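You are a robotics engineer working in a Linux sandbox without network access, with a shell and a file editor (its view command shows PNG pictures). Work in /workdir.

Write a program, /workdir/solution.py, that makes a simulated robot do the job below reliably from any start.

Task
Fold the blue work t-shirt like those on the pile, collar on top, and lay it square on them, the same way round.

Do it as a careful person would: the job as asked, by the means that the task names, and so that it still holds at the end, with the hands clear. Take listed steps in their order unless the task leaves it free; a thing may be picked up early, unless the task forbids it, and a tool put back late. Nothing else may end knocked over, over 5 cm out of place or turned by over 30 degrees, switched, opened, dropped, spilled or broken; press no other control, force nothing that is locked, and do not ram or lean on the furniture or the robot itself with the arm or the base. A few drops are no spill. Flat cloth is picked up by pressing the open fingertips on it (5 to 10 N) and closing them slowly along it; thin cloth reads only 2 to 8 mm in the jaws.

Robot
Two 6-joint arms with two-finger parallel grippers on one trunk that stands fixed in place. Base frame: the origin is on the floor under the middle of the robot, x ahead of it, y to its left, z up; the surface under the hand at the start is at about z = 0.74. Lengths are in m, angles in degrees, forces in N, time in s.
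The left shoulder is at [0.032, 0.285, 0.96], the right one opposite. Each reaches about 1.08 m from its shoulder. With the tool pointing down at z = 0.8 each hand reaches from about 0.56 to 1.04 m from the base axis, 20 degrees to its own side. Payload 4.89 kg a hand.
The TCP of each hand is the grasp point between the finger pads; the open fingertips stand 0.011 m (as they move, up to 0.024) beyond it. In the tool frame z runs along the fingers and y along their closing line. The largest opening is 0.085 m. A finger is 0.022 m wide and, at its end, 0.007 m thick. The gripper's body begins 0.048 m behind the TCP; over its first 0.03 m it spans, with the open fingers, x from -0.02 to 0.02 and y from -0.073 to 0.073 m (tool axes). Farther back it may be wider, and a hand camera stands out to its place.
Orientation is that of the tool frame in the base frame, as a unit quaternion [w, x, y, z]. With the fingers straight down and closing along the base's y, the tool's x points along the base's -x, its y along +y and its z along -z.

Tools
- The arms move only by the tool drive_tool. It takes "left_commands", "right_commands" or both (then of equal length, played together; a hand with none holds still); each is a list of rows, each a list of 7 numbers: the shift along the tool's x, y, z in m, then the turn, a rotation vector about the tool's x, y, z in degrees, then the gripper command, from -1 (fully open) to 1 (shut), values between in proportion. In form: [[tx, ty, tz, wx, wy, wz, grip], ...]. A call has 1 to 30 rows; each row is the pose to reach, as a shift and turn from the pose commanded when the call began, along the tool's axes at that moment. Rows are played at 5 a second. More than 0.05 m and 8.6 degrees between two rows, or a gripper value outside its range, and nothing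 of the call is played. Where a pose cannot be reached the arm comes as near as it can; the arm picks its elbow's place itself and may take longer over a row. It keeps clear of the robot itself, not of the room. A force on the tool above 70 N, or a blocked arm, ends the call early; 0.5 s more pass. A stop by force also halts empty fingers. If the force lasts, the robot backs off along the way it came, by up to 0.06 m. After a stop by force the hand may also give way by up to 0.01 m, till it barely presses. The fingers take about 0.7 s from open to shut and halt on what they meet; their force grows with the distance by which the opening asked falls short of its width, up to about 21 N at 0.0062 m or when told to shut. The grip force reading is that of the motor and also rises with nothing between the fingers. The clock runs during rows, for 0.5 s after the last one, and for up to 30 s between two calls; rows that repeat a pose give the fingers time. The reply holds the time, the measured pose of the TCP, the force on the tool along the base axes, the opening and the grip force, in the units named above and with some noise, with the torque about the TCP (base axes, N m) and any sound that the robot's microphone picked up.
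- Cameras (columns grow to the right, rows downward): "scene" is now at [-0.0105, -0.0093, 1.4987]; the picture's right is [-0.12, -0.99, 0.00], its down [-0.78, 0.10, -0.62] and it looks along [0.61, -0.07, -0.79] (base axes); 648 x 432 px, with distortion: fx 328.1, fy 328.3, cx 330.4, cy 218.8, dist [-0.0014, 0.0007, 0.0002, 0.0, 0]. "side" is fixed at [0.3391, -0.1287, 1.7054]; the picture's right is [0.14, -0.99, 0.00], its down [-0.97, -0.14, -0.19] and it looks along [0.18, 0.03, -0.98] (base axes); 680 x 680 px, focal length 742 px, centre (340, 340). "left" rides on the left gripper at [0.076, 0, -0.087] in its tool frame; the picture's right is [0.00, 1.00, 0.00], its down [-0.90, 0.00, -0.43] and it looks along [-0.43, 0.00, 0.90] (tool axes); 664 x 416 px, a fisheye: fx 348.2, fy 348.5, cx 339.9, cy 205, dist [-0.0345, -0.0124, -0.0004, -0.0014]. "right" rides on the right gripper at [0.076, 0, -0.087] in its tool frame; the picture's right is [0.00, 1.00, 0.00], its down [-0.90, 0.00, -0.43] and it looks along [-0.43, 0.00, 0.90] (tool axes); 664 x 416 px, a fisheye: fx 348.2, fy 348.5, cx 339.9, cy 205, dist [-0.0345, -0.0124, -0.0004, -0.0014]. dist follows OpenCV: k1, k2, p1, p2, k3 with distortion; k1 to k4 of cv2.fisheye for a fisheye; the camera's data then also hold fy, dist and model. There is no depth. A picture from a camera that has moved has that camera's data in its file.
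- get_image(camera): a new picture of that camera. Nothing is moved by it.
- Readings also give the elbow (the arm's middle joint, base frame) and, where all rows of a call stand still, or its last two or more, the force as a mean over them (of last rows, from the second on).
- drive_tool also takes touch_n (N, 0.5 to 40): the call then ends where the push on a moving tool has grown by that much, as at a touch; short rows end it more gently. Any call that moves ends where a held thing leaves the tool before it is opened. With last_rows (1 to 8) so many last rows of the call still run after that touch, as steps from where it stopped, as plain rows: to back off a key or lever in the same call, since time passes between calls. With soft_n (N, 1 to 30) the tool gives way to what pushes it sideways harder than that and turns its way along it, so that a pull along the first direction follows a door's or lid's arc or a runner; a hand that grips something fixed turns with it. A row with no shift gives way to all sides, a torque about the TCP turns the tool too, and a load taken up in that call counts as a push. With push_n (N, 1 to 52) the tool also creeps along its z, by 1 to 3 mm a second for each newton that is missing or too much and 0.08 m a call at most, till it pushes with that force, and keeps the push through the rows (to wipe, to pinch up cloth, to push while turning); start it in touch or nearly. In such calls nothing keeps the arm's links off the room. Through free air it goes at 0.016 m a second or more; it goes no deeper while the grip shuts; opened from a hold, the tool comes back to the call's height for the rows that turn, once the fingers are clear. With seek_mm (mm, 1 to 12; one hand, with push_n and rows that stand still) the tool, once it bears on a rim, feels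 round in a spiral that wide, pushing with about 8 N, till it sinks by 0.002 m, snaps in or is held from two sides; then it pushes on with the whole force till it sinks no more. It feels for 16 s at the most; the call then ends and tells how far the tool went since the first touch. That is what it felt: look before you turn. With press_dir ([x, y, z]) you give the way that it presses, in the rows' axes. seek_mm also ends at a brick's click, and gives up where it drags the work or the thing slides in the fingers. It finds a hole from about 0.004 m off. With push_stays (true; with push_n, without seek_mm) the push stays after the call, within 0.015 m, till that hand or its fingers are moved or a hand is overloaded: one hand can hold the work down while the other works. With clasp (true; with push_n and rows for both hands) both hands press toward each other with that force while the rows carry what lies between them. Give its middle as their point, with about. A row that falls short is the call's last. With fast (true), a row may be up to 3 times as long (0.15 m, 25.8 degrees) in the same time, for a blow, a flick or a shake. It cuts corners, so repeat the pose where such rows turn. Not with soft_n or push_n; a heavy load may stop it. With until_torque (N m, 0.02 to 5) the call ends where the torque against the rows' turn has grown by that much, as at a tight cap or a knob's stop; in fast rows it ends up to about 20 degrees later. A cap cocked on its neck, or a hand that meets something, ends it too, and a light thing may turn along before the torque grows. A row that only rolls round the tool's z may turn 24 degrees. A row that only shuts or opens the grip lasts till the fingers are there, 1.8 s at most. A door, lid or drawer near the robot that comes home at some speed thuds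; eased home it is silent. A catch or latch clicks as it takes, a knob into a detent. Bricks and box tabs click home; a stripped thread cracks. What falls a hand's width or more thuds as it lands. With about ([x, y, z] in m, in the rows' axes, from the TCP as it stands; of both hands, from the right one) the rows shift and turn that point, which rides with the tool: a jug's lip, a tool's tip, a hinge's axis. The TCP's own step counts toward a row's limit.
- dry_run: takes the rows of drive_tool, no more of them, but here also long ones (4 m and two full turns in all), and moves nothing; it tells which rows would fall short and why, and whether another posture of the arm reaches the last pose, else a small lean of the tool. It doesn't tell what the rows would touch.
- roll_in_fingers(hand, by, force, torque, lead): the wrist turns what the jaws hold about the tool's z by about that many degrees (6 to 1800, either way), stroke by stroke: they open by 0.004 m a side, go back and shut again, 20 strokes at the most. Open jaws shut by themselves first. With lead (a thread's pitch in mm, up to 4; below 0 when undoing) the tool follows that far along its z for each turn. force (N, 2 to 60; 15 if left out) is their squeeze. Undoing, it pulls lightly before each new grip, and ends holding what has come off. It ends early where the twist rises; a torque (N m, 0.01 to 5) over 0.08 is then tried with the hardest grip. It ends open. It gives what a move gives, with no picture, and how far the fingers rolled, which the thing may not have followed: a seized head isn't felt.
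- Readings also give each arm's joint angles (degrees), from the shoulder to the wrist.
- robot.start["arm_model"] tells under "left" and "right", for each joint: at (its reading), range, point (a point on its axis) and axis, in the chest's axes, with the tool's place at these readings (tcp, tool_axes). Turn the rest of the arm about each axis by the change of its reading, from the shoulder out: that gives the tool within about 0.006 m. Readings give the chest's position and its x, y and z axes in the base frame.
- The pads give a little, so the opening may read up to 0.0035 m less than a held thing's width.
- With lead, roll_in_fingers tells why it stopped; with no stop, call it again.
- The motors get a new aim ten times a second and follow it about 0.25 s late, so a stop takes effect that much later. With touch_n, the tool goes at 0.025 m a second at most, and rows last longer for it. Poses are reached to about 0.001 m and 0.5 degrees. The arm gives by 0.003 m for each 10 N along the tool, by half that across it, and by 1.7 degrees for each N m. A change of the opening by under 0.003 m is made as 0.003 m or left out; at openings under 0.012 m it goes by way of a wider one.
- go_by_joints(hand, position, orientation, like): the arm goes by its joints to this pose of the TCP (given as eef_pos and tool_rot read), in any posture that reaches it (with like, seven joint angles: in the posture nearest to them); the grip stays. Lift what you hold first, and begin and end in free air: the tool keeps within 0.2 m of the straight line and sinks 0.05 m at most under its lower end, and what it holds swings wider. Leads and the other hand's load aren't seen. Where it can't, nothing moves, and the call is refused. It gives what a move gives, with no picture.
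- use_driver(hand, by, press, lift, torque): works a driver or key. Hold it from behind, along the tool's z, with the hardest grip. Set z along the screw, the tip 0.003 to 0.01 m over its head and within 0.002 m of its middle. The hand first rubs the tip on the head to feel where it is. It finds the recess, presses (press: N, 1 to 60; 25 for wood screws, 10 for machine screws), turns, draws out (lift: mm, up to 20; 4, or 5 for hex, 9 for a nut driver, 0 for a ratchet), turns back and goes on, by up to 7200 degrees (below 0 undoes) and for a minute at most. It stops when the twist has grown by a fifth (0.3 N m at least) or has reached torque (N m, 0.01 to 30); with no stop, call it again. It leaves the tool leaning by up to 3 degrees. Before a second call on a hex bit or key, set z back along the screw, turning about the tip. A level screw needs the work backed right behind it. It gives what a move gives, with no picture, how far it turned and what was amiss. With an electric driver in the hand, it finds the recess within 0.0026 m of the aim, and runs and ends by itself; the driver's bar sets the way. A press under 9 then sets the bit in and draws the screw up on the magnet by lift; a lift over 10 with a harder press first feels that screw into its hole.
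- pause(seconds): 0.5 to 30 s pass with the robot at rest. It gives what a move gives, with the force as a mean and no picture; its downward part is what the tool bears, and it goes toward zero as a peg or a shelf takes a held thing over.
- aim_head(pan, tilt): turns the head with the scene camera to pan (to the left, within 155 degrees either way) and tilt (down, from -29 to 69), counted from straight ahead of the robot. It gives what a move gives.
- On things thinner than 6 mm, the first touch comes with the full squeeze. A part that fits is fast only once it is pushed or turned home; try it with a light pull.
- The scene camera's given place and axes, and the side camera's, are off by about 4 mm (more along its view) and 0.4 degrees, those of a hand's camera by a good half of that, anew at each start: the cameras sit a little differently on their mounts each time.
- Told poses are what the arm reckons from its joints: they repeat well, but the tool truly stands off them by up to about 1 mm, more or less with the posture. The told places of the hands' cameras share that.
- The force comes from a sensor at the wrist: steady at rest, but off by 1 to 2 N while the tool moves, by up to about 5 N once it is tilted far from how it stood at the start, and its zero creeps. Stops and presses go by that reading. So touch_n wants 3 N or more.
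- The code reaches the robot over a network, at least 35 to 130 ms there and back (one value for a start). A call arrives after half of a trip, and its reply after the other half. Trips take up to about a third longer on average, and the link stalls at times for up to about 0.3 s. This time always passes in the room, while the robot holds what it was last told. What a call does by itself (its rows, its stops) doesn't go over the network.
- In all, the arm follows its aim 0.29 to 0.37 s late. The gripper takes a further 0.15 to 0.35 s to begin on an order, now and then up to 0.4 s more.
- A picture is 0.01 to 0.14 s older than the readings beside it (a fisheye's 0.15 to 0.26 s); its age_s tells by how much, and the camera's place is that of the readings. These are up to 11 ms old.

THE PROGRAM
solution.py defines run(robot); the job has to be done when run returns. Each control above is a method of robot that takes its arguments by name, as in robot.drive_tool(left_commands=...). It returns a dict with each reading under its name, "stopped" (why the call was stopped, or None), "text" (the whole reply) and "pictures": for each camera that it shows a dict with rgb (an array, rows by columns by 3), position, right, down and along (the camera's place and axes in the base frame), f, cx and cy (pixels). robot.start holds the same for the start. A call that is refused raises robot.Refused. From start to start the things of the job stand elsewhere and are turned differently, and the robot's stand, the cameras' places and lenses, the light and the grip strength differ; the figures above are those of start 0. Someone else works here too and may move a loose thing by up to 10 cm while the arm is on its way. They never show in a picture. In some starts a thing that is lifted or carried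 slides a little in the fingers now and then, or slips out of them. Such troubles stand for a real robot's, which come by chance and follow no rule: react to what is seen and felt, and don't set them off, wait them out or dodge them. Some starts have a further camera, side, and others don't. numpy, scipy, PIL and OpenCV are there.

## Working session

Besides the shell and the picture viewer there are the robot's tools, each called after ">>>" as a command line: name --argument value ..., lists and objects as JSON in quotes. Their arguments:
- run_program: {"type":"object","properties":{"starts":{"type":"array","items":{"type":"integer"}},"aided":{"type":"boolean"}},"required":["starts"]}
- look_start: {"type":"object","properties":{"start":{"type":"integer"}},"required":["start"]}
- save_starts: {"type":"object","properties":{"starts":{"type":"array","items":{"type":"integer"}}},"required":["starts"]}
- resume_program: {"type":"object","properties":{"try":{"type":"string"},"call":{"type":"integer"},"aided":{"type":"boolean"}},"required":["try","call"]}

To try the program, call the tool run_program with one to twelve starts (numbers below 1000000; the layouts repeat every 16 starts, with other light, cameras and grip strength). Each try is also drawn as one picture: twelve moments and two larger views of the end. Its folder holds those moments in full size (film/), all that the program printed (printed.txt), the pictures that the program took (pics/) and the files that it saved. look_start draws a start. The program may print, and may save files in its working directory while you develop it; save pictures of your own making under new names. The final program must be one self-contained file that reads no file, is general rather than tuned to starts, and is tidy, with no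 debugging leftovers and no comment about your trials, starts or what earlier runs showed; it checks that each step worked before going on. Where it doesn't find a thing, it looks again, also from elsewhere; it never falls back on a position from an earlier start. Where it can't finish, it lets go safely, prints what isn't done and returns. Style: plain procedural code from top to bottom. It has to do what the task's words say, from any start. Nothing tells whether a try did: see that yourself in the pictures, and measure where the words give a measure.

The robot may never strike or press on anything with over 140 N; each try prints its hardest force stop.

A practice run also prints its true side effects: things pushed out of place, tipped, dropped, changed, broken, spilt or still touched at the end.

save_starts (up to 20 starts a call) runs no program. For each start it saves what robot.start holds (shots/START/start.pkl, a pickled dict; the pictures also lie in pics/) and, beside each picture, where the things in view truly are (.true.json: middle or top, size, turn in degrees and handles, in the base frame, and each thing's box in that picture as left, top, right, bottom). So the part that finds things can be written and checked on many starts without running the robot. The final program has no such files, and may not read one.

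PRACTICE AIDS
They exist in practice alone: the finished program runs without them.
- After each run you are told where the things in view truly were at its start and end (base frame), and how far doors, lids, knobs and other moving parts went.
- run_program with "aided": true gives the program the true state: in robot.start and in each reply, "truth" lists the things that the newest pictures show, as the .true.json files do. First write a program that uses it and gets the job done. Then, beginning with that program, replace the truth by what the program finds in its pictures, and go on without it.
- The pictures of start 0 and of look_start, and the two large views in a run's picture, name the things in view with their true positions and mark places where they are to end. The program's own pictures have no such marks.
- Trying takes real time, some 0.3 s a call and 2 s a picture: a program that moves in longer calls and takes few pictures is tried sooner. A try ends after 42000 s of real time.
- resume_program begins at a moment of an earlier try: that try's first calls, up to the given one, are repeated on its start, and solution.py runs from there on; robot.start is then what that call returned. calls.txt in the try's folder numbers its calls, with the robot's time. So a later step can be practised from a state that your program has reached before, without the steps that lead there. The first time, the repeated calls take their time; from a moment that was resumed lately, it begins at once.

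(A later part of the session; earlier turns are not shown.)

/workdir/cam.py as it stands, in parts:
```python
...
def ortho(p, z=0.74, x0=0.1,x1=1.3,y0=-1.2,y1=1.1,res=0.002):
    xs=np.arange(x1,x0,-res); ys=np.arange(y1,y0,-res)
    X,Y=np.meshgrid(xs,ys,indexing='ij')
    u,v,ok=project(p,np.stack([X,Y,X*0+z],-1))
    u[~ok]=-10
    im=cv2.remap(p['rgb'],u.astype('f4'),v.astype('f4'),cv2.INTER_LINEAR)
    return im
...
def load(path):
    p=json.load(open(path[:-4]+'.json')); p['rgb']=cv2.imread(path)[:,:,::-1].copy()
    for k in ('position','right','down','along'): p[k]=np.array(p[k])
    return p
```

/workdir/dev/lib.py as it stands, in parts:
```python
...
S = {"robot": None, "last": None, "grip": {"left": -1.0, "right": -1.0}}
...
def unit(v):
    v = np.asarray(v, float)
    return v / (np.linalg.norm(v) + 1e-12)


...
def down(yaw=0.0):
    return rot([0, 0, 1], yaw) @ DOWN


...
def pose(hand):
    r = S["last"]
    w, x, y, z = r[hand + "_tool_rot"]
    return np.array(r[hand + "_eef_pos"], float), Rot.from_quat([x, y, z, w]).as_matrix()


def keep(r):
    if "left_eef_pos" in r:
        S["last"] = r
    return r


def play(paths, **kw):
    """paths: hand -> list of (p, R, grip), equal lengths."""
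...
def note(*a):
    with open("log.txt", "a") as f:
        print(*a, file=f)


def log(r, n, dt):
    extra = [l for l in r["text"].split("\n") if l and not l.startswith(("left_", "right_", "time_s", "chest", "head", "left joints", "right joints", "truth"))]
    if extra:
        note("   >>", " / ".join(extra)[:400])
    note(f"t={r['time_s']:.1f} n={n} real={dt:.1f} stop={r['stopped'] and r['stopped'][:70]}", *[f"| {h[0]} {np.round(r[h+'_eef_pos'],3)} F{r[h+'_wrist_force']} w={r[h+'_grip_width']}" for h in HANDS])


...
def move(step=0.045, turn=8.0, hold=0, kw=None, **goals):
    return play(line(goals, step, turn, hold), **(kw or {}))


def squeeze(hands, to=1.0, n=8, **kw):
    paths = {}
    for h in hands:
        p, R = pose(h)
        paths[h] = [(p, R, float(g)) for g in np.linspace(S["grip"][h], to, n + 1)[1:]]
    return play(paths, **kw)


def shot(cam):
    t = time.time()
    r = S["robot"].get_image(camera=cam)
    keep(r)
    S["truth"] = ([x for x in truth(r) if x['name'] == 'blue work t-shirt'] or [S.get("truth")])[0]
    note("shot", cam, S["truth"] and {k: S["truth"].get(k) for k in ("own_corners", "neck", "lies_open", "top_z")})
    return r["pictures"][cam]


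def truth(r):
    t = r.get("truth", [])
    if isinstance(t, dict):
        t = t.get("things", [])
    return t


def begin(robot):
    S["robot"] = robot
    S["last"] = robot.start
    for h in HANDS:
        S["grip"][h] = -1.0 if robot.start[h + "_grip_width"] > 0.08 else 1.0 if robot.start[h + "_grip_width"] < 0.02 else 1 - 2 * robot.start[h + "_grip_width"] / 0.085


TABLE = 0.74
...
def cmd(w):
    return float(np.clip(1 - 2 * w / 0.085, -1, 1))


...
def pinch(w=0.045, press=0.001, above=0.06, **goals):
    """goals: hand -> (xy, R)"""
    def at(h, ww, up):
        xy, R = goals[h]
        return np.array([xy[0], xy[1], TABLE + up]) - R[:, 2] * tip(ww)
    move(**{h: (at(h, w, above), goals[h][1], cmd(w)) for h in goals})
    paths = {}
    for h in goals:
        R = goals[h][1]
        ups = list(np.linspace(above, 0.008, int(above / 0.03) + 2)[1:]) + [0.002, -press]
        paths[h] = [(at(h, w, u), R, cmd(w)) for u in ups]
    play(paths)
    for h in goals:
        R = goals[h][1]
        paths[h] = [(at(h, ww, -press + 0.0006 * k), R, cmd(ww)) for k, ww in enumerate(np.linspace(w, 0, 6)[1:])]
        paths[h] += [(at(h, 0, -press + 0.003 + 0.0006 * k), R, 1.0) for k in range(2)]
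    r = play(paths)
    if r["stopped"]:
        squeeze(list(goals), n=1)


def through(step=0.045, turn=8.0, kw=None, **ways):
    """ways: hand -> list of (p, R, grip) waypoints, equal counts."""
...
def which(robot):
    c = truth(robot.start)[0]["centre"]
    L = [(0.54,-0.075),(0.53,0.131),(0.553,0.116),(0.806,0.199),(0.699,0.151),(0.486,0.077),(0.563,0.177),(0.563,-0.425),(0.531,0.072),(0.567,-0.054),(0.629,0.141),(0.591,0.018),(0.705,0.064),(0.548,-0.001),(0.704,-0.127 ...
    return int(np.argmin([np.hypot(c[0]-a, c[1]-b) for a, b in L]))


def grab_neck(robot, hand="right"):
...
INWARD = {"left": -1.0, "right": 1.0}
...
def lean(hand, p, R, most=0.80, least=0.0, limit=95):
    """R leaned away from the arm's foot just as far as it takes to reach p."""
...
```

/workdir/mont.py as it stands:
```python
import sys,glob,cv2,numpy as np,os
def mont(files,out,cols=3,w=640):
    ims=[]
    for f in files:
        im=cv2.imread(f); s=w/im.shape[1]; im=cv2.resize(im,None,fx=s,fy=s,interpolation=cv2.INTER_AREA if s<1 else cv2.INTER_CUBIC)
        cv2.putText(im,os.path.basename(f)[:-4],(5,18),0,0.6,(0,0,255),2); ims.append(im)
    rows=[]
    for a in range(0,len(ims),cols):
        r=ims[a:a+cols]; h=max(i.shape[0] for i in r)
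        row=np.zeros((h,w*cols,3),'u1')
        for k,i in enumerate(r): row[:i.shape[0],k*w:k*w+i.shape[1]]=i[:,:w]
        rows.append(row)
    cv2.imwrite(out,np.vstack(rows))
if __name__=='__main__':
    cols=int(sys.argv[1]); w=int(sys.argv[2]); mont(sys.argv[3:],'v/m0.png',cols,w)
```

View /workdir/v/m0.png

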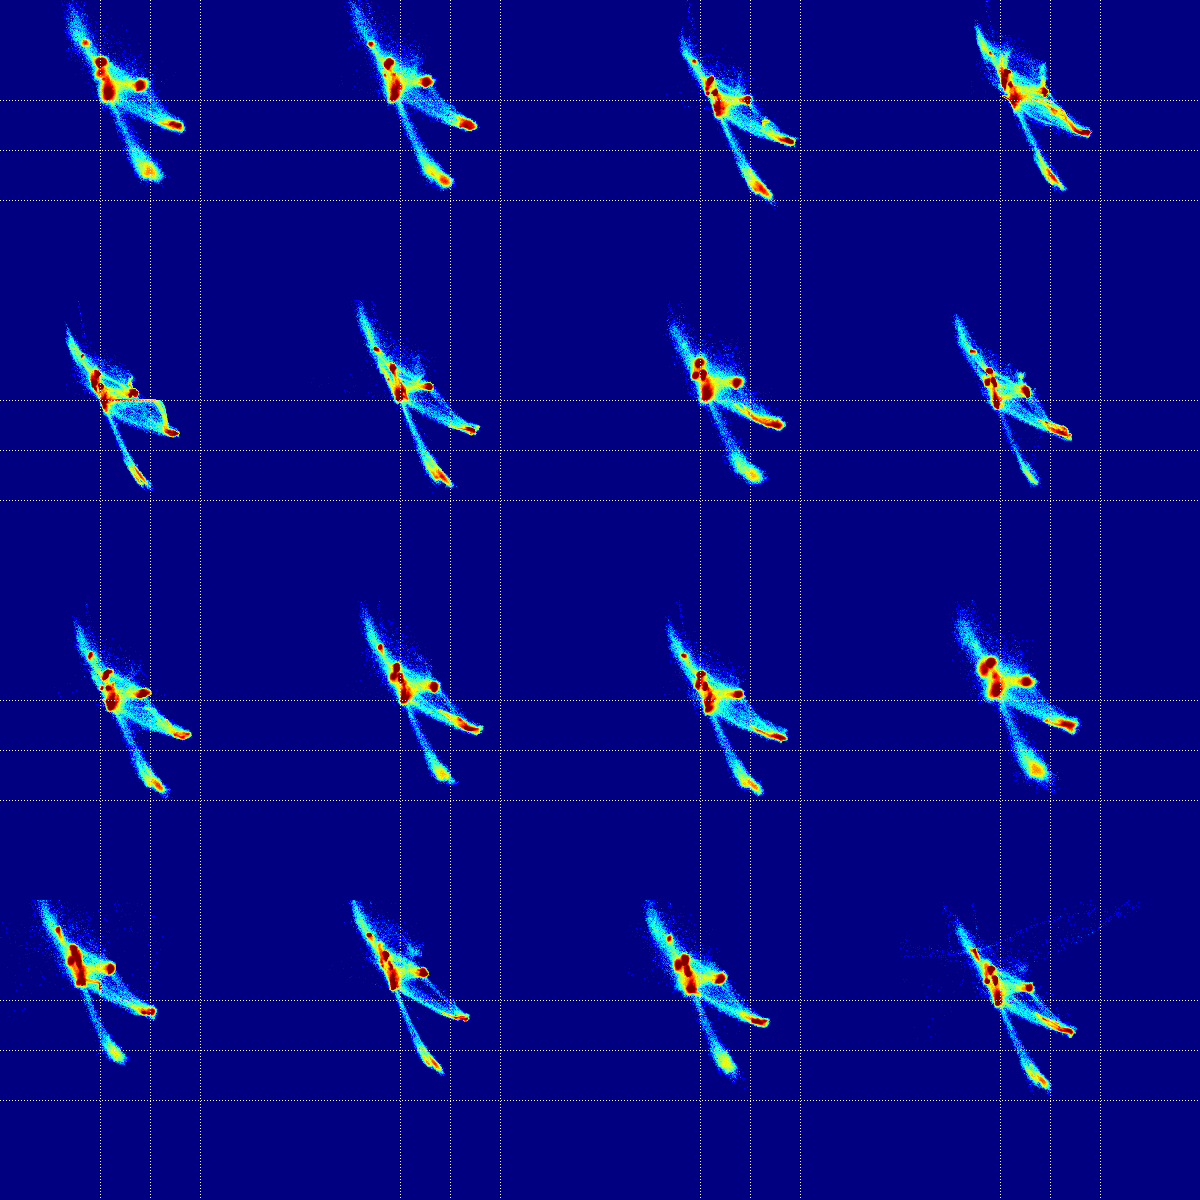

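```bash
cd /workdir; cat >> dev/lib.py <<'EOF'

def project(pic, P):
    d = np.asarray(P, float) - pic["position"]
    x, y, z = d @ pic["right"], d @ pic["down"], d @ pic["along"]
    k = pic.get("dist")
    if pic.get("model") == "fisheye":
        r = np.hypot(x, y) + 1e-12
        th = np.arctan2(r, z)
        td = th * (1 + k[0] * th ** 2 + k[1] * th ** 4 + k[2] * th ** 6 + k[3] * th ** 8)
        u, v, ok = x / r * td, y / r * td, th < 0.98
    else:
        ok = z > 0.02
        u, v = x / np.maximum(z, 0.02), y / np.maximum(z, 0.02)
        r2 = u * u + v * v
        ok = ok & (r2 < 4)
        if k is not None:
            s = 1 + k[0] * r2 + k[1] * r2 ** 2 + k[4] * r2 ** 3
            u, v = u * s + 2 * k[2] * u * v + k[3] * (r2 + 2 * u * u), v * s + k[2] * (r2 + 2 * v * v) + 2 * k[3] * u * v
    u, v = u * pic["f"] + pic["cx"], v * pic.get("fy", pic["f"]) + pic["cy"]
    rows, cols = pic["rgb"].shape[:2]
    return u, v, ok & (u >= 1) & (v >= 1) & (u <= cols - 2) & (v <= rows - 2)


def cloth(pic):
    a = np.log(cv2.GaussianBlur(pic["rgb"].astype(np.float32), (0, 0), 0.9) + 4)
    bg, gr = a[..., 2] - a[..., 1], a[..., 1] - a[..., 0]
    m = ((bg - 0.6 * gr > 0.08) & (bg > 0.11)).astype(np.uint8)
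    return cv2.morphologyEx(m, cv2.MORPH_OPEN, np.ones((3, 3), np.uint8))


def sample(pic, image, P):
    u, v, ok = project(pic, P)
    out = cv2.remap(image, u.astype(np.float32), v.astype(np.float32), cv2.INTER_LINEAR)
    out[~ok] = 0
    return out, ok


RES = 0.003
GX, GY = np.meshgrid(np.arange(0.1, 1.3, RES), np.arange(-1.25, 1.1, RES), indexing="ij")


def plane(z):
    return np.stack([GX, GY, GX * 0 + z], -1)


def blob(mask, near):
    n, lab, st, _ = cv2.connectedComponentsWithStats(mask.astype(np.uint8))
    best = min((k for k in range(1, n) if st[k, 4] > 100), key=lambda k: np.min(np.hypot(GX[lab == k] - near[0], GY[lab == k] - near[1])))
    return lab == best


def look_at(p):
    d = np.asarray(p) - [-0.03, 0, 1.48]
    keep(S["robot"].aim_head(pan=float(np.degrees(np.arctan2(d[1], d[0]))), tilt=float(np.clip(np.degrees(np.arctan2(-d[2], np.hypot(d[0], d[1]))), -25, 68))))


def L(hand, p, yaw=0.0, g=None):
    return (np.asarray(p, float), lean(hand, p, down(yaw)), g)


def glide(hand, pts, yaw, n=4):
    """waypoints with leaning, subdivided"""
    p0 = pose(hand)[0]
    out = []
    for p in pts:
        p = np.asarray(p, float)
        out += [L(hand, p0 + (p - p0) * s, yaw) for s in np.arange(1, n + 1) / n]
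        p0 = p
    return out

EOF
python3 - <<'EOF'
s=open('/workdir/dev/lib.py').read()
a=s.index("        paths[h] = [(at(h, ww, -press + 0.0006"); b=s.index("    r = play(paths)\n    if r[\"stopped\"]:")
s=s[:a]+'''        paths[h] = [(at(h, ww, -press + 0.0005 * k), R, cmd(ww)) for k, ww in enumerate([0.6 * w, 0])]
'''+s[b:]
open('/workdir/dev/lib.py','w').write(s)
EOF
cat > dev/e6.py <<'EOF'
def views():
    shot("side"); return shot("scene")

def hang_length(hand):
    p = pose(hand)[0]
    look_at([p[0], p[1], 1.05])
    pic = shot("scene")
    m = cloth(pic)
    Y, Z = np.meshgrid(np.arange(-0.13, 0.13, 0.004), np.arange(0.0, 1.0, 0.004))
    v, ok = sample(pic, m, np.stack([Y * 0 + p[0], p[1] + Y, p[2] - Z], -1))
    n, lab, st, _ = cv2.connectedComponentsWithStats(v)
    k = 1 + np.argmax(st[1:, 4])
    return Z[lab == k].max()

def tip_of(hand, x, y, d):
    look_at([x, y, 0.85])
    pic = views()
    m, ok = sample(pic, cloth(pic), plane(TABLE + 0.005))
    m = (m > 0) & (np.abs(GX - x) < 0.2) & (np.abs(GY - y) < 0.3)
    m = blob(m, (x, y))
    s = np.where(m, GX * d[0] + GY * d[1], -9)
    sel = s > s.max() - 0.02
    return np.array([GX[sel].mean(), GY[sel].mean()])

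def run(robot):
    begin(robot)
    k = which(robot)
    T = truth(robot.start)[0]
    c = np.array(T["centre"]); x = c[0]
    y0 = 0.1
    mode = {0: "neck", 5: "neck", 9: "neck", 8: "top", 13: "top", 11: "h1", 15: "h1", 2: "h1"}[k]
    note(mode)
    if mode == "neck":
        grab_neck(robot)
    elif mode == "top":
        move(right=([c[0], c[1], 0.95], down(0), -0.6), left=([0.45, 0.5, 1.1], down(0)))
        move(right=([c[0], c[1], 0.82], down(0)))
        squeeze(["right"], n=1)
    else:
        h = np.array(T["own_corners"][0])
        d = unit((c - h) * [1, 1, 0])
        move(right=([h[0], h[1], 0.95], down(0), -0.6), left=([0.45, 0.5, 1.1], down(0)))
        pinch(above=0.1, right=(h + d * 0.012, down(np.degrees(np.arctan2(d[1], d[0])))))
    hold, free = "right", "left"
    for it in range(1 if mode == "h1" else 2):
        sg = -INWARD[hold]
        through(**{hold: glide(hold, [[x, y0, 1.1], [x, y0, 1.65]], 0, 3), free: glide(free, [[0.45, -0.45 * sg, 1.0], [0.45, -0.5 * sg, 1.05]], 0, 3)})
        ln = hang_length(hold)
        note("hang", ln)
        through(**{hold: glide(hold, [[x, y0 - 0.05 * sg, TABLE + ln + 0.02], [x, y0 + 0.33 * sg, TABLE + ln - 0.25]], 0, 2)})
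        t = tip_of(hold, x, y0, [0, -sg])
        note("tip", t)
        pinch(**{free: (t + [0, 0.012 * sg], down(90 * INWARD[free]))})
        shot(free)
        if it == (0 if mode == "h1" else 1):
            break
        through(**{hold: [([x, y0 + 0.33 * sg, 0.95], down(0))], free: [([x, y0 - 0.05 * sg, 0.95], down(0))]}, turn=8.5)
        move(**{hold: (None, None, -1)})
        hold, free = free, hold
    yl, yr = y0 + 0.33, y0 - 0.33
    through(left=glide("left", [[x, yl - 0.05, 1.15], [x, yl, 1.35]], 0, 2), right=glide("right", [[x, yr + 0.05, 1.15], [x, yr, 1.35]], 0, 2))
    look_at([x, y0, 1.05]); views()
    for _ in range(2):
        yl += 0.03; yr -= 0.03
        move(left=([x, yl, 1.35],), right=([x, yr, 1.35],))
    views()
    through(left=glide("left", [[x - 0.12, yl, 1.25], [x + 0.28, yl, 0.8]], 0, 2), right=glide("right", [[x - 0.12, yr, 1.25], [x + 0.28, yr, 0.8]], 0, 2))
    look_at([x, y0, 0.8]); views()
EOF
cat dev/lib.py dev/e6.py > solution.py
```

```text
(no output)
```

>>> run_program --starts '[0,5,9,8,13,11,15,2]' --aided true

```text
start 0: the program ran to its end; ended at 71 s after 40 calls; force stops 0; side effects: work tee is still touched; picture: runs/007_start0/film.png
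truly, at the start (base frame, m): blue work t-shirt middle [0.54, -0.075, 0.781], its own corners (two of the hem, then the upper outer ends) [[0.399, -0.052, 0.742], [0.538, -0.056, 0.741], [0.467, -0.164, 0.743], [0.46, -0.007, 0.741]], the middle of its top edge [0.68, -0.062, 0.749], 13% lying open; folded blue work t-shirt middle [0.542, -0.512, 0.769], turned -89.0 degrees; folded blue work t-shirt middle [0.559, -0.508, 0.749], turned -92.0 degrees
truly, at the end (base frame, m): blue work t-shirt middle [0.78, 0.063, 0.757], its own corners (two of the hem, then the upper outer ends) [[0.711, 0.193, 0.742], [0.8, 0.482, 0.769], [0.515, 0.171, 0.741], [0.788, -0.263, 0.772]], the middle of its top edge [0.664, -0.163, 0.743], 45% lying open; folded blue work t-shirt middle [0.559, -0.508, 0.749], turned -92.0 degrees; folded blue work t-shirt middle [0.542, -0.512, 0.769], turned -89.0 degrees; router middle [0.934, -0.67, 0.825], turned -98.0 degrees

start 5: the program ran to its end; ended at 68 s after 40 calls; force stops 0; side effects: work tee is still touched; picture: runs/007_start5/film.png
truly, at the start (base frame, m): blue work t-shirt middle [0.486, 0.077, 0.781], its own corners (two of the hem, then the upper outer ends) [[0.345, 0.098, 0.742], [0.483, 0.095, 0.741], [0.414, -0.013, 0.743], [0.405, 0.144, 0.741]], the middle of its top edge [0.626, 0.091, 0.749], 13% lying open; folded blue work t-shirt middle [0.538, -0.479, 0.769], turned -95.0 degrees; folded blue work t-shirt middle [0.554, -0.482, 0.749], turned -98.0 degrees
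truly, at the end (base frame, m): blue work t-shirt middle [0.724, 0.064, 0.761], its own corners (two of the hem, then the upper outer ends) [[0.715, 0.505, 0.743], [0.65, 0.295, 0.746], [0.595, -0.189, 0.741], [0.547, 0.034, 0.757]], the middle of its top edge [0.742, -0.253, 0.756], 40% lying open; folded blue work t-shirt middle [0.554, -0.482, 0.749], turned -98.0 degrees; folded blue work t-shirt middle [0.538, -0.479, 0.769], turned -95.0 degrees; router middle [0.884, -0.62, 0.825], turned -98.0 degrees

start 9: the program ran to its end; ended at 68 s after 40 calls; force stops 0; side effects: work tee is still touched; picture: runs/007_start9/film.png
truly, at the start (base frame, m): blue work t-shirt middle [0.567, -0.054, 0.781], its own corners (two of the hem, then the upper outer ends) [[0.425, -0.042, 0.742], [0.563, -0.036, 0.741], [0.501, -0.148, 0.743], [0.482, 0.007, 0.741]], the middle of its top edge [0.706, -0.03, 0.749], 13% lying open; folded blue work t-shirt middle [0.607, -0.564, 0.769], turned -104.0 degrees; folded blue work t-shirt middle [0.622, -0.558, 0.749], turned -107.0 degrees
truly, at the end (base frame, m): blue work t-shirt middle [0.792, 0.047, 0.756], its own corners (two of the hem, then the upper outer ends) [[0.607, 0.261, 0.742], [0.825, 0.498, 0.768], [0.656, 0.044, 0.741], [0.615, -0.223, 0.745]], the middle of its top edge [0.836, -0.259, 0.753], 47% lying open; folded blue work t-shirt middle [0.622, -0.558, 0.749], turned -107.0 degrees; folded blue work t-shirt middle [0.607, -0.564, 0.769], turned -104.0 degrees; router middle [1.034, -0.67, 0.825], turned -98.0 degrees

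start 8: the program ran to its end; ended at 74 s after 39 calls; force stops 0; side effects: work tee is still touched; picture: runs/007_start8/film.png
truly, at the start (base frame, m): blue work t-shirt middle [0.531, 0.072, 0.781], its own corners (two of the hem, then the upper outer ends) [[0.391, 0.048, 0.742], [0.523, 0.089, 0.741], [0.491, -0.036, 0.743], [0.433, 0.11, 0.741]], the middle of its top edge [0.66, 0.129, 0.749], 13% lying open
truly, at the end (base frame, m): blue work t-shirt middle [0.723, 0.143, 0.758], its own corners (two of the hem, then the upper outer ends) [[0.652, -0.091, 0.744], [0.647, -0.206, 0.742], [0.637, 0.125, 0.741], [0.699, 0.397, 0.766]], the middle of its top edge [0.678, 0.411, 0.741], 52% lying open; router middle [0.884, -0.62, 0.825], turned -98.0 degrees; folded blue work t-shirt middle [0.434, -0.455, 0.749], turned -86.0 degrees; folded blue work t-shirt middle [0.42, -0.468, 0.769], turned -83.0 degrees

start 13: the program ran to its end; ended at 70 s after 39 calls; force stops 0; side effects: work tee is still touched; picture: runs/007_start13/film.png
truly, at the start (base frame, m): blue work t-shirt middle [0.548, -0.001, 0.781], its own corners (two of the hem, then the upper outer ends) [[0.407, 0.019, 0.742], [0.545, 0.017, 0.741], [0.477, -0.092, 0.743], [0.466, 0.065, 0.741]], the middle of its top edge [0.688, 0.015, 0.749], 13% lying open; folded blue work t-shirt middle [0.592, -0.432, 0.769], turned -77.0 degrees
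truly, at the end (base frame, m): blue work t-shirt middle [0.782, 0.108, 0.757], its own corners (two of the hem, then the upper outer ends) [[0.663, -0.063, 0.756], [0.775, -0.308, 0.766], [0.628, 0.062, 0.741], [0.733, 0.443, 0.745]], the middle of its top edge [0.709, 0.363, 0.742], 43% lying open; folded blue work t-shirt middle [0.604, -0.42, 0.749], turned -79.0 degrees; folded blue work t-shirt middle [0.592, -0.432, 0.769], turned -77.0 degrees; router middle [0.934, -0.62, 0.825], turned -98.0 degrees

start 11: the program ran to its end; ended at 43 s after 27 calls; force stops 0; side effects: work tee is still touched; picture: runs/007_start11/film.png
truly, at the start (base frame, m): blue work t-shirt middle [0.591, 0.018, 0.781], its own corners (two of the hem, then the upper outer ends) [[0.451, -0.006, 0.742], [0.583, 0.035, 0.741], [0.551, -0.09, 0.743], [0.493, 0.056, 0.741]], the middle of its top edge [0.72, 0.076, 0.749], 13% lying open; folded blue work t-shirt middle [0.626, -0.464, 0.769], turned -73.0 degrees; folded blue work t-shirt middle [0.638, -0.456, 0.749], turned -75.0 degrees
truly, at the end (base frame, m): blue work t-shirt middle [0.658, -0.261, 0.773], its own corners (two of the hem, then the upper outer ends) [[0.861, -0.289, 0.785], [0.503, -0.338, 0.772], [0.563, -0.211, 0.741], [0.795, -0.266, 0.782]], the middle of its top edge [0.523, -0.312, 0.787], 18% lying open; folded blue work t-shirt middle [0.638, -0.456, 0.749], turned -75.0 degrees; router middle [0.984, -0.57, 0.825], turned -98.0 degrees; folded blue work t-shirt middle [0.626, -0.465, 0.769], turned -73.0 degrees

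start 15: the program ran to its end; ended at 44 s after 27 calls; force stops 0; side effects: work tee is still touched; picture: runs/007_start15/film.png
truly, at the start (base frame, m): blue work t-shirt middle [0.524, 0.122, 0.781], its own corners (two of the hem, then the upper outer ends) [[0.39, 0.17, 0.742], [0.525, 0.141, 0.741], [0.436, 0.048, 0.743], [0.458, 0.203, 0.741]], the middle of its top edge [0.664, 0.109, 0.749], 13% lying open; folded blue work t-shirt middle [0.574, -0.375, 0.769], turned -77.0 degrees; folded blue work t-shirt middle [0.587, -0.362, 0.749], turned -80.0 degrees
truly, at the end (base frame, m): blue work t-shirt middle [0.799, 0.052, 0.765], its own corners (two of the hem, then the upper outer ends) [[0.793, -0.3, 0.78], [0.608, 0.032, 0.744], [0.799, 0.498, 0.772], [0.747, -0.214, 0.755]], the middle of its top edge [0.743, 0.141, 0.748], 30% lying open; folded blue work t-shirt middle [0.587, -0.362, 0.749], turned -80.0 degrees; folded blue work t-shirt middle [0.574, -0.375, 0.769], turned -77.0 degrees; router middle [0.934, -0.57, 0.825], turned -98.0 degrees

start 2: the program ran to its end; ended at 47 s after 27 calls; force stops 0; side effects: work tee is still touched; picture: runs/007_start2/film.png
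truly, at the start (base frame, m): blue work t-shirt middle [0.553, 0.116, 0.781], its own corners (two of the hem, then the upper outer ends) [[0.413, 0.092, 0.742], [0.545, 0.132, 0.741], [0.512, 0.008, 0.743], [0.456, 0.154, 0.741]], the middle of its top edge [0.682, 0.172, 0.749], 13% lying open; folded blue work t-shirt middle [0.532, -0.461, 0.769], turned -87.0 degrees; folded blue work t-shirt middle [0.548, -0.454, 0.749], turned -90.0 degrees
truly, at the end (base frame, m): blue work t-shirt middle [0.833, 0.05, 0.765], its own corners (two of the hem, then the upper outer ends) [[0.819, -0.301, 0.782], [0.666, 0.023, 0.742], [0.815, 0.503, 0.784], [0.843, -0.21, 0.789]], the middle of its top edge [0.763, 0.134, 0.754], 28% lying open; router middle [0.934, -0.57, 0.825], turned -98.0 degrees; folded blue work t-shirt middle [0.548, -0.454, 0.749], turned -90.0 degrees; folded blue work t-shirt middle [0.532, -0.461, 0.769], turned -87.0 degrees
```

```bash
cd /workdir; cat runs/007_start0/log.txt | cut -c1-260;  python3 mont.py 6 330 $(for i in 0 5 9 8 13; do ls runs/007_start$i/pics/*scene.png | grep -v /000_ | grep -v XXX | sed -n '1,5p;7p'; done)
```

```text
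neck
t=2.4 n=8 real=1.4 stop=None | l [0.45 0.5  1.1 ] F[0.4, -0.1, -0.2] w=0.0852 | r [ 0.665 -0.064  0.92 ] F[-0.2, -0.1, 0.2] w=0.0684
t=3.4 n=1 real=0.6 stop=None | l [0.451 0.5   1.1  ] F[0.1, 0.0, 0.0] w=0.0852 | r [ 0.665 -0.064  0.877] F[0.3, 0.0, 0.3] w=0.0684
t=5.7 n=7 real=27.7 stop=None | l [0.45 0.5  1.1 ] F[0.4, -0.1, 0.1] w=0.0852 | r [ 0.665 -0.064  0.761] F[0.2, -0.1, 4.2] w=0.0687
t=7.6 n=2 real=39.2 stop=None | l [0.45 0.5  1.1 ] F[0.4, -0.2, 0.1] w=0.0852 | r [ 0.665 -0.064  0.768] F[1.3, -0.8, 4.9] w=0.0087
t=13.2 n=24 real=91.7 stop=None | l [0.45 0.5  1.05] F[0.7, -0.1, -0.2] w=0.0852 | r [0.541 0.1   1.649] F[-2.2, 3.3, 0.3] w=0.006
shot scene {'own_corners': [[0.495, 0.069, 1.067], [0.568, 0.155, 1.076], [0.494, 0.151, 1.338], [0.484, 0.19, 1.336]], 'neck': [0.55, 0.106, 1.649], 'lies_open': 0.08, 'top_z': 1.655}
hang 0.604
t=19.5 n=20 real=71.4 stop=None | l [0.45 0.5  1.05] F[0.4, -0.5, 0.1] w=0.0852 | r [ 0.541 -0.229  1.094] F[0.1, 0.3, -1.2] w=0.006
shot side {'own_corners': [[0.519, 0.033, 0.742], [0.467, 0.083, 0.745], [0.436, -0.2, 0.809], [0.402, -0.195, 0.802]], 'neck': [0.545, -0.228, 1.084], 'lies_open': 0.15, 'top_z': 1.118}
shot scene {'own_corners': [[0.519, 0.033, 0.742], [0.467, 0.083, 0.745], [0.436, -0.2, 0.809], [0.403, -0.196, 0.802]], 'neck': [0.545, -0.228, 1.084], 'lies_open': 0.14, 'top_z': 1.118}
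tip [0.48226506 0.07307229]
t=24.3 n=12 real=41.1 stop=None | l [0.479 0.061 0.822] F[0.6, -0.1, 0.2] w=0.0453 | r [ 0.541 -0.229  1.094] F[0.0, 0.2, -1.0] w=0.006
t=26.1 n=5 real=24.7 stop=None | l [0.484 0.061 0.764] F[-0.8, 1.1, 9.3] w=0.0459 | r [ 0.541 -0.229  1.094] F[0.1, 0.3, -1.1] w=0.006
t=28.9 n=2 real=47.6 stop=None | l [0.483 0.061 0.766] F[2.5, 0.3, 12.2] w=0.0045 | r [ 0.541 -0.229  1.094] F[-0.3, 0.3, -1.2] w=0.006
shot left {'own_corners': [[0.513, 0.033, 0.741], [0.481, 0.074, 0.752], [0.436, -0.199, 0.809], [0.402, -0.195, 0.802]], 'neck': [0.545, -0.228, 1.084], 'lies_open': 0.14, 'top_z': 1.118}
t=32.1 n=11 real=56.1 stop=None | l [0.54  0.15  0.944] F[0.6, -1.0, -0.2] w=0.0039 | r [ 0.54  -0.231  0.95 ] F[0.3, 0.2, -0.2] w=0.006
t=33.9 n=1 real=30.7 stop=None | l [0.54  0.15  0.944] F[0.4, -0.6, -0.2] w=0.0039 | r [ 0.54  -0.231  0.95 ] F[0.1, -0.1, 0.3] w=0.0852
t=38.9 n=21 real=71.2 stop=None | l [0.539 0.1   1.65 ] F[1.8, 0.5, -3.0] w=0.0039 | r [ 0.45 -0.5   1.05] F[0.0, -0.2, -0.3] w=0.0852
shot scene {'own_corners': [[0.496, 0.083, 1.229], [0.545, 0.074, 1.625], [0.563, 0.109, 1.105], [0.48, 0.116, 0.902]], 'neck': [0.617, 0.065, 0.972], 'lies_open': 0.08, 'top_z': 1.653}
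hang 0.8200000000000001
t=43.9 n=14 real=44.0 stop=None | l [0.542 0.429 1.31 ] F[1.2, -0.6, -0.9] w=0.0039 | r [ 0.45 -0.5   1.05] F[-0.1, 0.1, -0.4] w=0.0852
shot side {'own_corners': [[0.497, 0.374, 0.866], [0.523, 0.419, 1.279], [0.554, 0.364, 0.754], [0.425, 0.18, 0.749]], 'neck': [0.62, 0.229, 0.754], 'lies_open': 0.18, 'top_z': 1.296}
shot scene {'own_corners': [[0.497, 0.374, 0.866], [0.523, 0.419, 1.279], [0.554, 0.364, 0.754], [0.425, 0.18, 0.749]], 'neck': [0.62, 0.229, 0.754], 'lies_open': 0.18, 'top_z': 1.296}
tip [0.4896284 0.1977855]
t=50.7 n=17 real=66.1 stop=None | l [0.542 0.43  1.309] F[0.5, -0.3, -1.0] w=0.0039 | r [0.487 0.21  0.819] F[0.0, -0.3, -0.1] w=0.0453
t=52.5 n=5 real=20.3 stop=None | l [0.542 0.429 1.309] F[0.3, -0.1, -1.0] w=0.0039 | r [0.491 0.21  0.764] F[-0.7, -1.3, 5.2] w=0.0456
t=54.9 n=2 real=26.8 stop=None | l [0.542 0.429 1.31 ] F[0.3, -0.3, -1.0] w=0.0039 | r [0.49  0.211 0.766] F[0.1, 0.3, 10.0] w=0.0039
shot right {'own_corners': [[0.494, 0.371, 0.867], [0.523, 0.419, 1.279], [0.55, 0.361, 0.754], [0.447, 0.179, 0.753]], 'neck': [0.614, 0.226, 0.753], 'lies_open': 0.17, 'top_z': 1.296}
t=60.9 n=25 real=80.2 stop=None | l [0.54  0.43  1.349] F[0.2, -0.7, -0.9] w=0.0039 | r [ 0.538 -0.228  1.346] F[0.5, 0.7, -0.8] w=0.0036
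shot side {'own_corners': [[0.614, 0.191, 0.984], [0.523, 0.418, 1.323], [0.584, 0.168, 0.855], [0.506, -0.19, 1.302]], 'neck': [0.555, -0.162, 1.049], 'lies_open': 0.17, 'top_z': 1.34}
shot scene {'own_corners': [[0.618, 0.191, 0.985], [0.523, 0.418, 1.323], [0.587, 0.168, 0.855], [0.506, -0.19, 1.302]], 'neck': [0.553, -0.161, 1.049], 'lies_open': 0.17, 'top_z': 1.34}
t=63.5 n=1 real=13.4 stop=None | l [0.54  0.46  1.351] F[0.4, -2.6, -0.2] w=0.0039 | r [ 0.54  -0.259  1.35 ] F[0.2, 2.4, -0.3] w=0.0039
t=64.5 n=1 real=12.2 stop=None | l [0.539 0.488 1.351] F[0.5, -5.9, -0.7] w=0.0036 | r [ 0.54  -0.289  1.35 ] F[0.1, 5.6, -0.7] w=0.0039
shot side {'own_corners': [[0.606, 0.177, 1.077], [0.522, 0.477, 1.322], [0.598, 0.175, 0.916], [0.51, -0.248, 1.301]], 'neck': [0.567, -0.168, 1.077], 'lies_open': 0.16, 'top_z': 1.353}
shot scene {'own_corners': [[0.592, 0.178, 1.074], [0.522, 0.477, 1.322], [0.594, 0.174, 0.914], [0.51, -0.247, 1.302]], 'neck': [0.561, -0.167, 1.078], 'lies_open': 0.16, 'top_z': 1.35}
t=69.2 n=18 real=48.3 stop=None | l [0.818 0.494 0.799] F[0.6, -5.4, -0.1] w=0.0036 | r [ 0.82  -0.292  0.8  ] F[0.0, 5.3, -0.2] w=0.0039
shot side {'own_corners': [[0.711, 0.193, 0.742], [0.8, 0.482, 0.769], [0.515, 0.171, 0.741], [0.788, -0.263, 0.772]], 'neck': [0.664, -0.163, 0.743], 'lies_open': 0.45, 'top_z': 0.801}
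shot scene {'own_corners': [[0.711, 0.193, 0.742], [0.8, 0.482, 0.769], [0.515, 0.171, 0.741], [0.788, -0.263, 0.772]], 'neck': [0.664, -0.163, 0.743], 'lies_open': 0.45, 'top_z': 0.801}
```

View /workdir/v/m0.png

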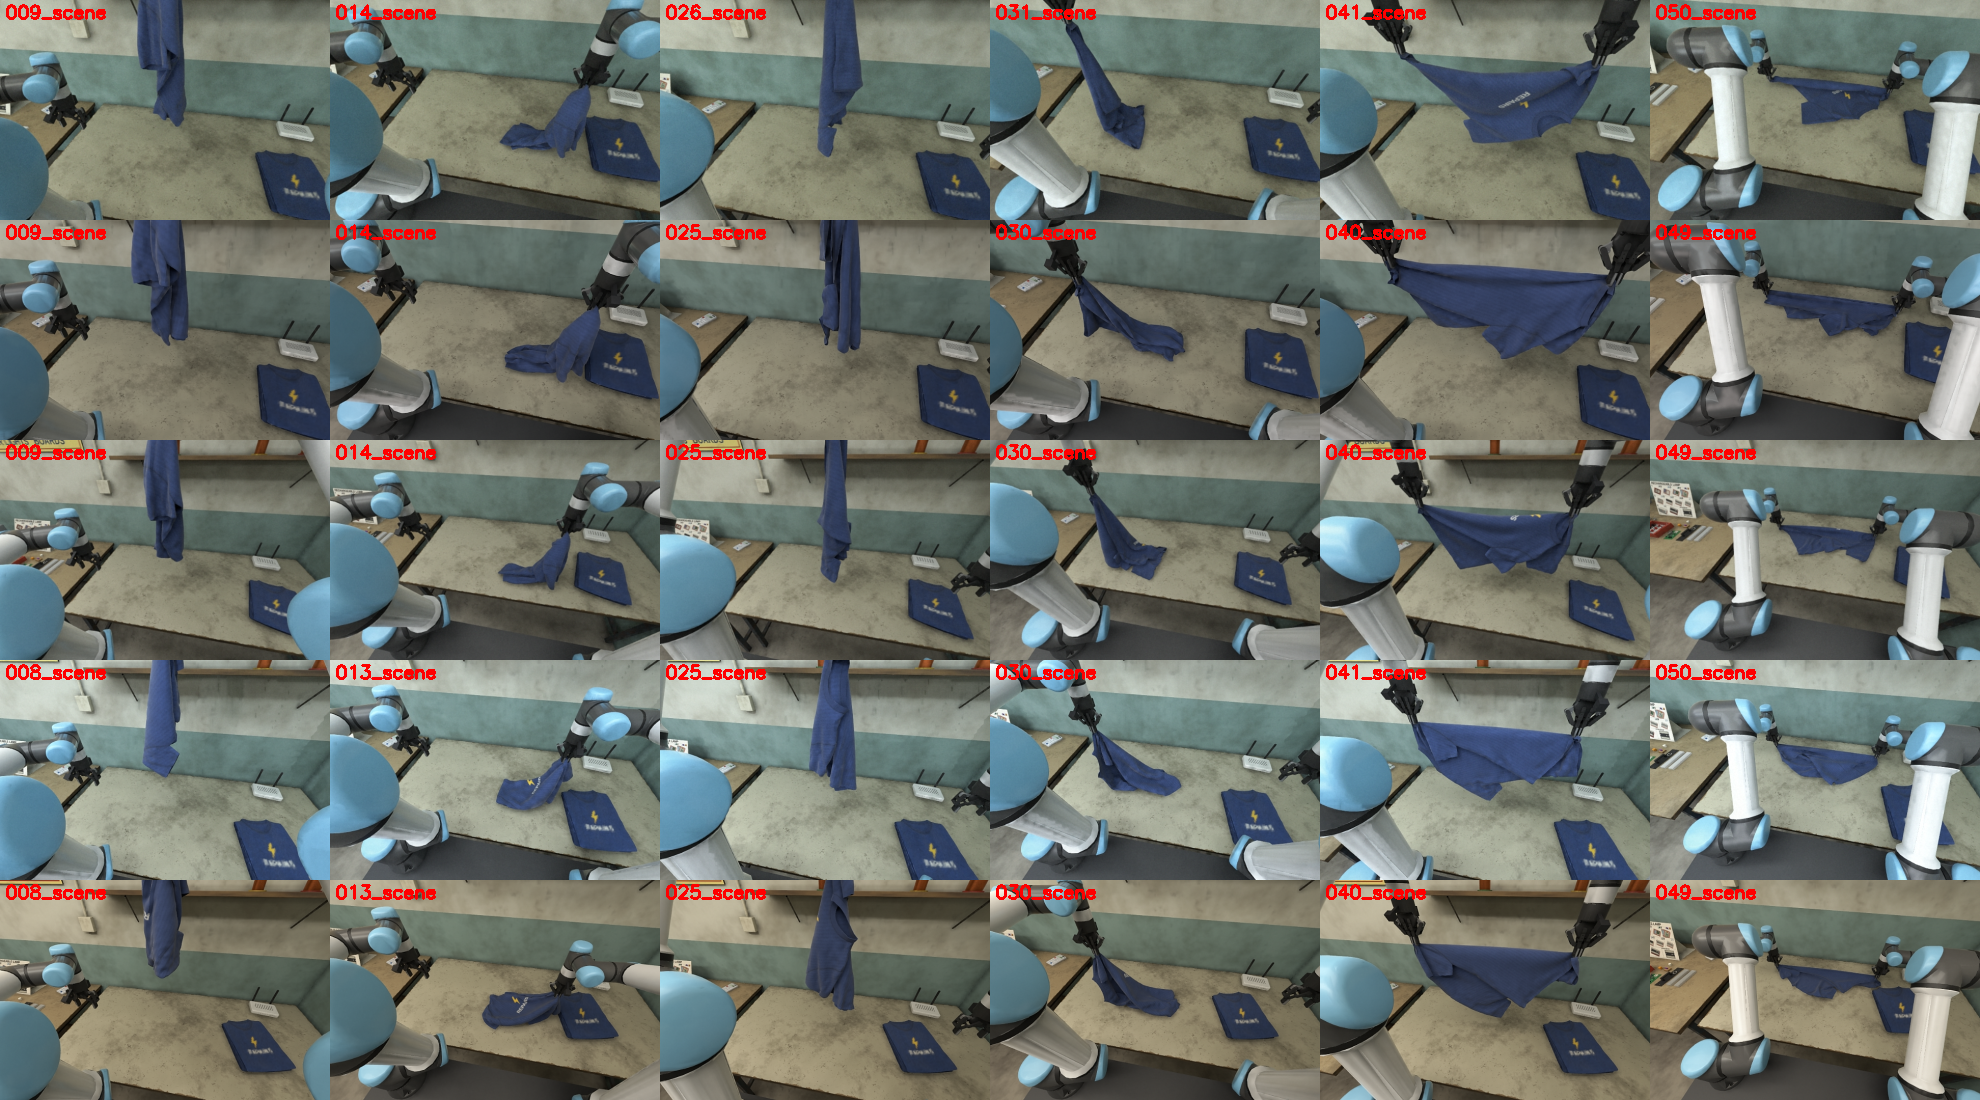

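```bash
cd /workdir; python3 mont.py 4 490 $(for i in 0 5 9 8 13 11 15 2; do ls runs/007_start$i/pics/*side.png | tail -1; done) $(for i in 0 5 9 8; do ls runs/007_start$i/pics/*side.png | sed -n 2p; done); grep -h "hang\|>>" runs/007_start*/log.txt | cut -c1-200; for i in 0 5 9 8 13 11 15 2; do grep "^t=" runs/007_start$i/log.txt | tail -1; done
```

```text
hang 0.604
hang 0.8200000000000001
hang 0.628
   >> stopped in row 1 (left hand): the held thing left the tool; the commanded pose is now the measured one
hang 0.456
hang 0.648
hang 0.628
hang 0.624
hang 0.604
hang 0.64
hang 0.5720000000000001
hang 0.66
hang 0.592
hang 0.764
t=69.2 n=18 real=48.3 stop=None | l [0.818 0.494 0.799] F[0.6, -5.4, -0.1] w=0.0036 | r [ 0.82  -0.292  0.8  ] F[0.0, 5.3, -0.2] w=0.0039
t=66.9 n=18 real=51.8 stop=None | l [0.766 0.501 0.799] F[0.4, -35.8, -0.5] w=0.0064 | r [ 0.767 -0.306  0.802] F[0.0, 35.6, 0.3] w=0.008
t=66.4 n=18 real=40.1 stop=None | l [0.845 0.496 0.799] F[-0.8, -14.7, -0.1] w=0.0027 | r [ 0.847 -0.294  0.801] F[0.1, 15.2, -0.1] w=0.0037
t=72.2 n=18 real=40.6 stop=None | l [0.81  0.499 0.799] F[-0.7, -26.8, 1.0] w=0.0044 | r [ 0.812 -0.3    0.8  ] F[-0.5, 26.5, 0.4] w=0.0048
t=68.6 n=18 real=48.2 stop=None | l [0.827 0.501 0.799] F[0.3, -32.1, 0.8] w=0.0048 | r [ 0.829 -0.299  0.8  ] F[0.3, 32.0, 0.2] w=0.0036
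t=41.5 n=18 real=89.9 stop=None | l [0.871 0.49  0.801] F[0.0, -0.1, 0.1] w=0.0 | r [ 0.871 -0.29   0.8  ] F[-1.1, 0.0, 0.2] w=0.0035
t=42.9 n=18 real=73.2 stop=None | l [0.805 0.499 0.8  ] F[0.3, -34.3, -0.2] w=0.0068 | r [ 0.806 -0.301  0.8  ] F[-0.2, 33.5, 0.4] w=0.0044
t=45.4 n=18 real=73.2 stop=None | l [0.833 0.502 0.8  ] F[-0.8, -35.0, 0.2] w=0.0056 | r [ 0.832 -0.303  0.801] F[-0.1, 33.9, 0.0] w=0.0041
```

View /workdir/v/m0.png

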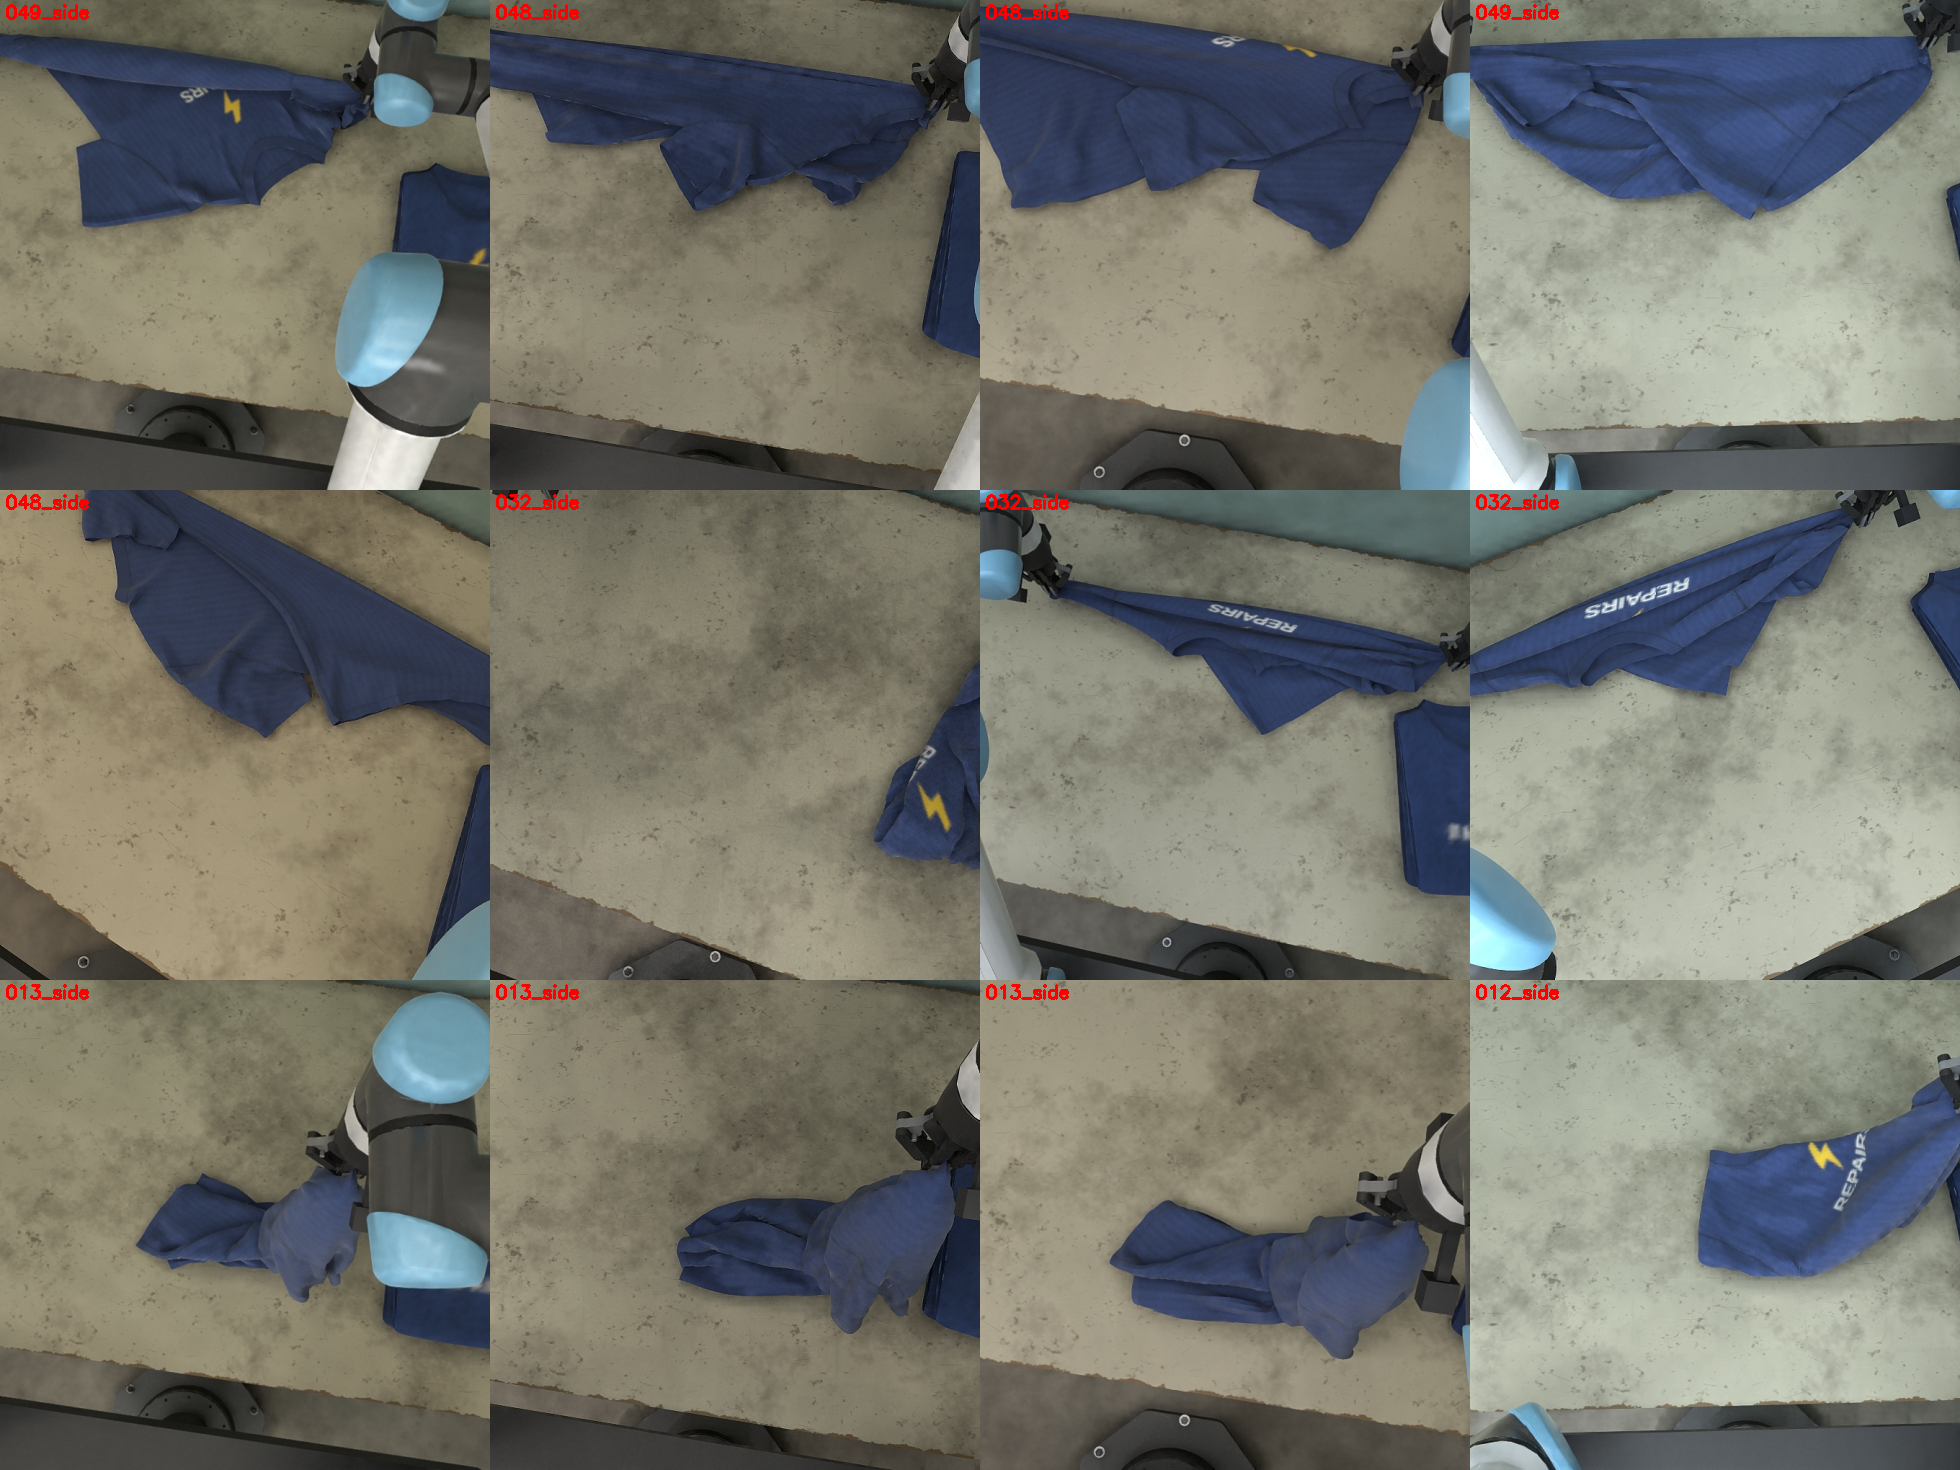

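```bash
cd /workdir; cat > t1.py <<'EOF'
from cam import *
ims=[]
for i,c in [(9,'side'),(5,'side'),(12,'side'),(11,'scene'),(0,'right'),(5,'scene')]:
    s=pickle.load(open(f'shots/{i}/start.pkl','rb'))
    T=json.load(open(f'shots/{i}/pics/000_scene.true.json'))['things'][0]
    p=s['pictures'][c]; cc=T['centre']
    res=0.0006
    im=ortho(p,0.75,cc[0]-0.19,cc[0]+0.19,cc[1]-0.19,cc[1]+0.19,res)[:630,:630]
    im=np.clip((im/255.)**0.7*300,0,255).astype('u1')
    for k,q in enumerate(T['own_corners']+[T['neck']]):
        u=int((cc[1]+0.19-q[1])/res); v=int((cc[0]+0.19-q[0])/res)
        cv2.circle(im,(u,v),4,(255,0,0),-1); cv2.putText(im,['H1','H2','Sa','Sb','N'][k],(u+5,v),0,0.6,(255,255,0),1)
    ims.append(im)
cv2.imwrite('v/m0.png',np.vstack([np.hstack(ims[:3]),np.hstack(ims[3:])])[:,:,::-1])
EOF
python3 t1.py
```

```text
(no output)
```

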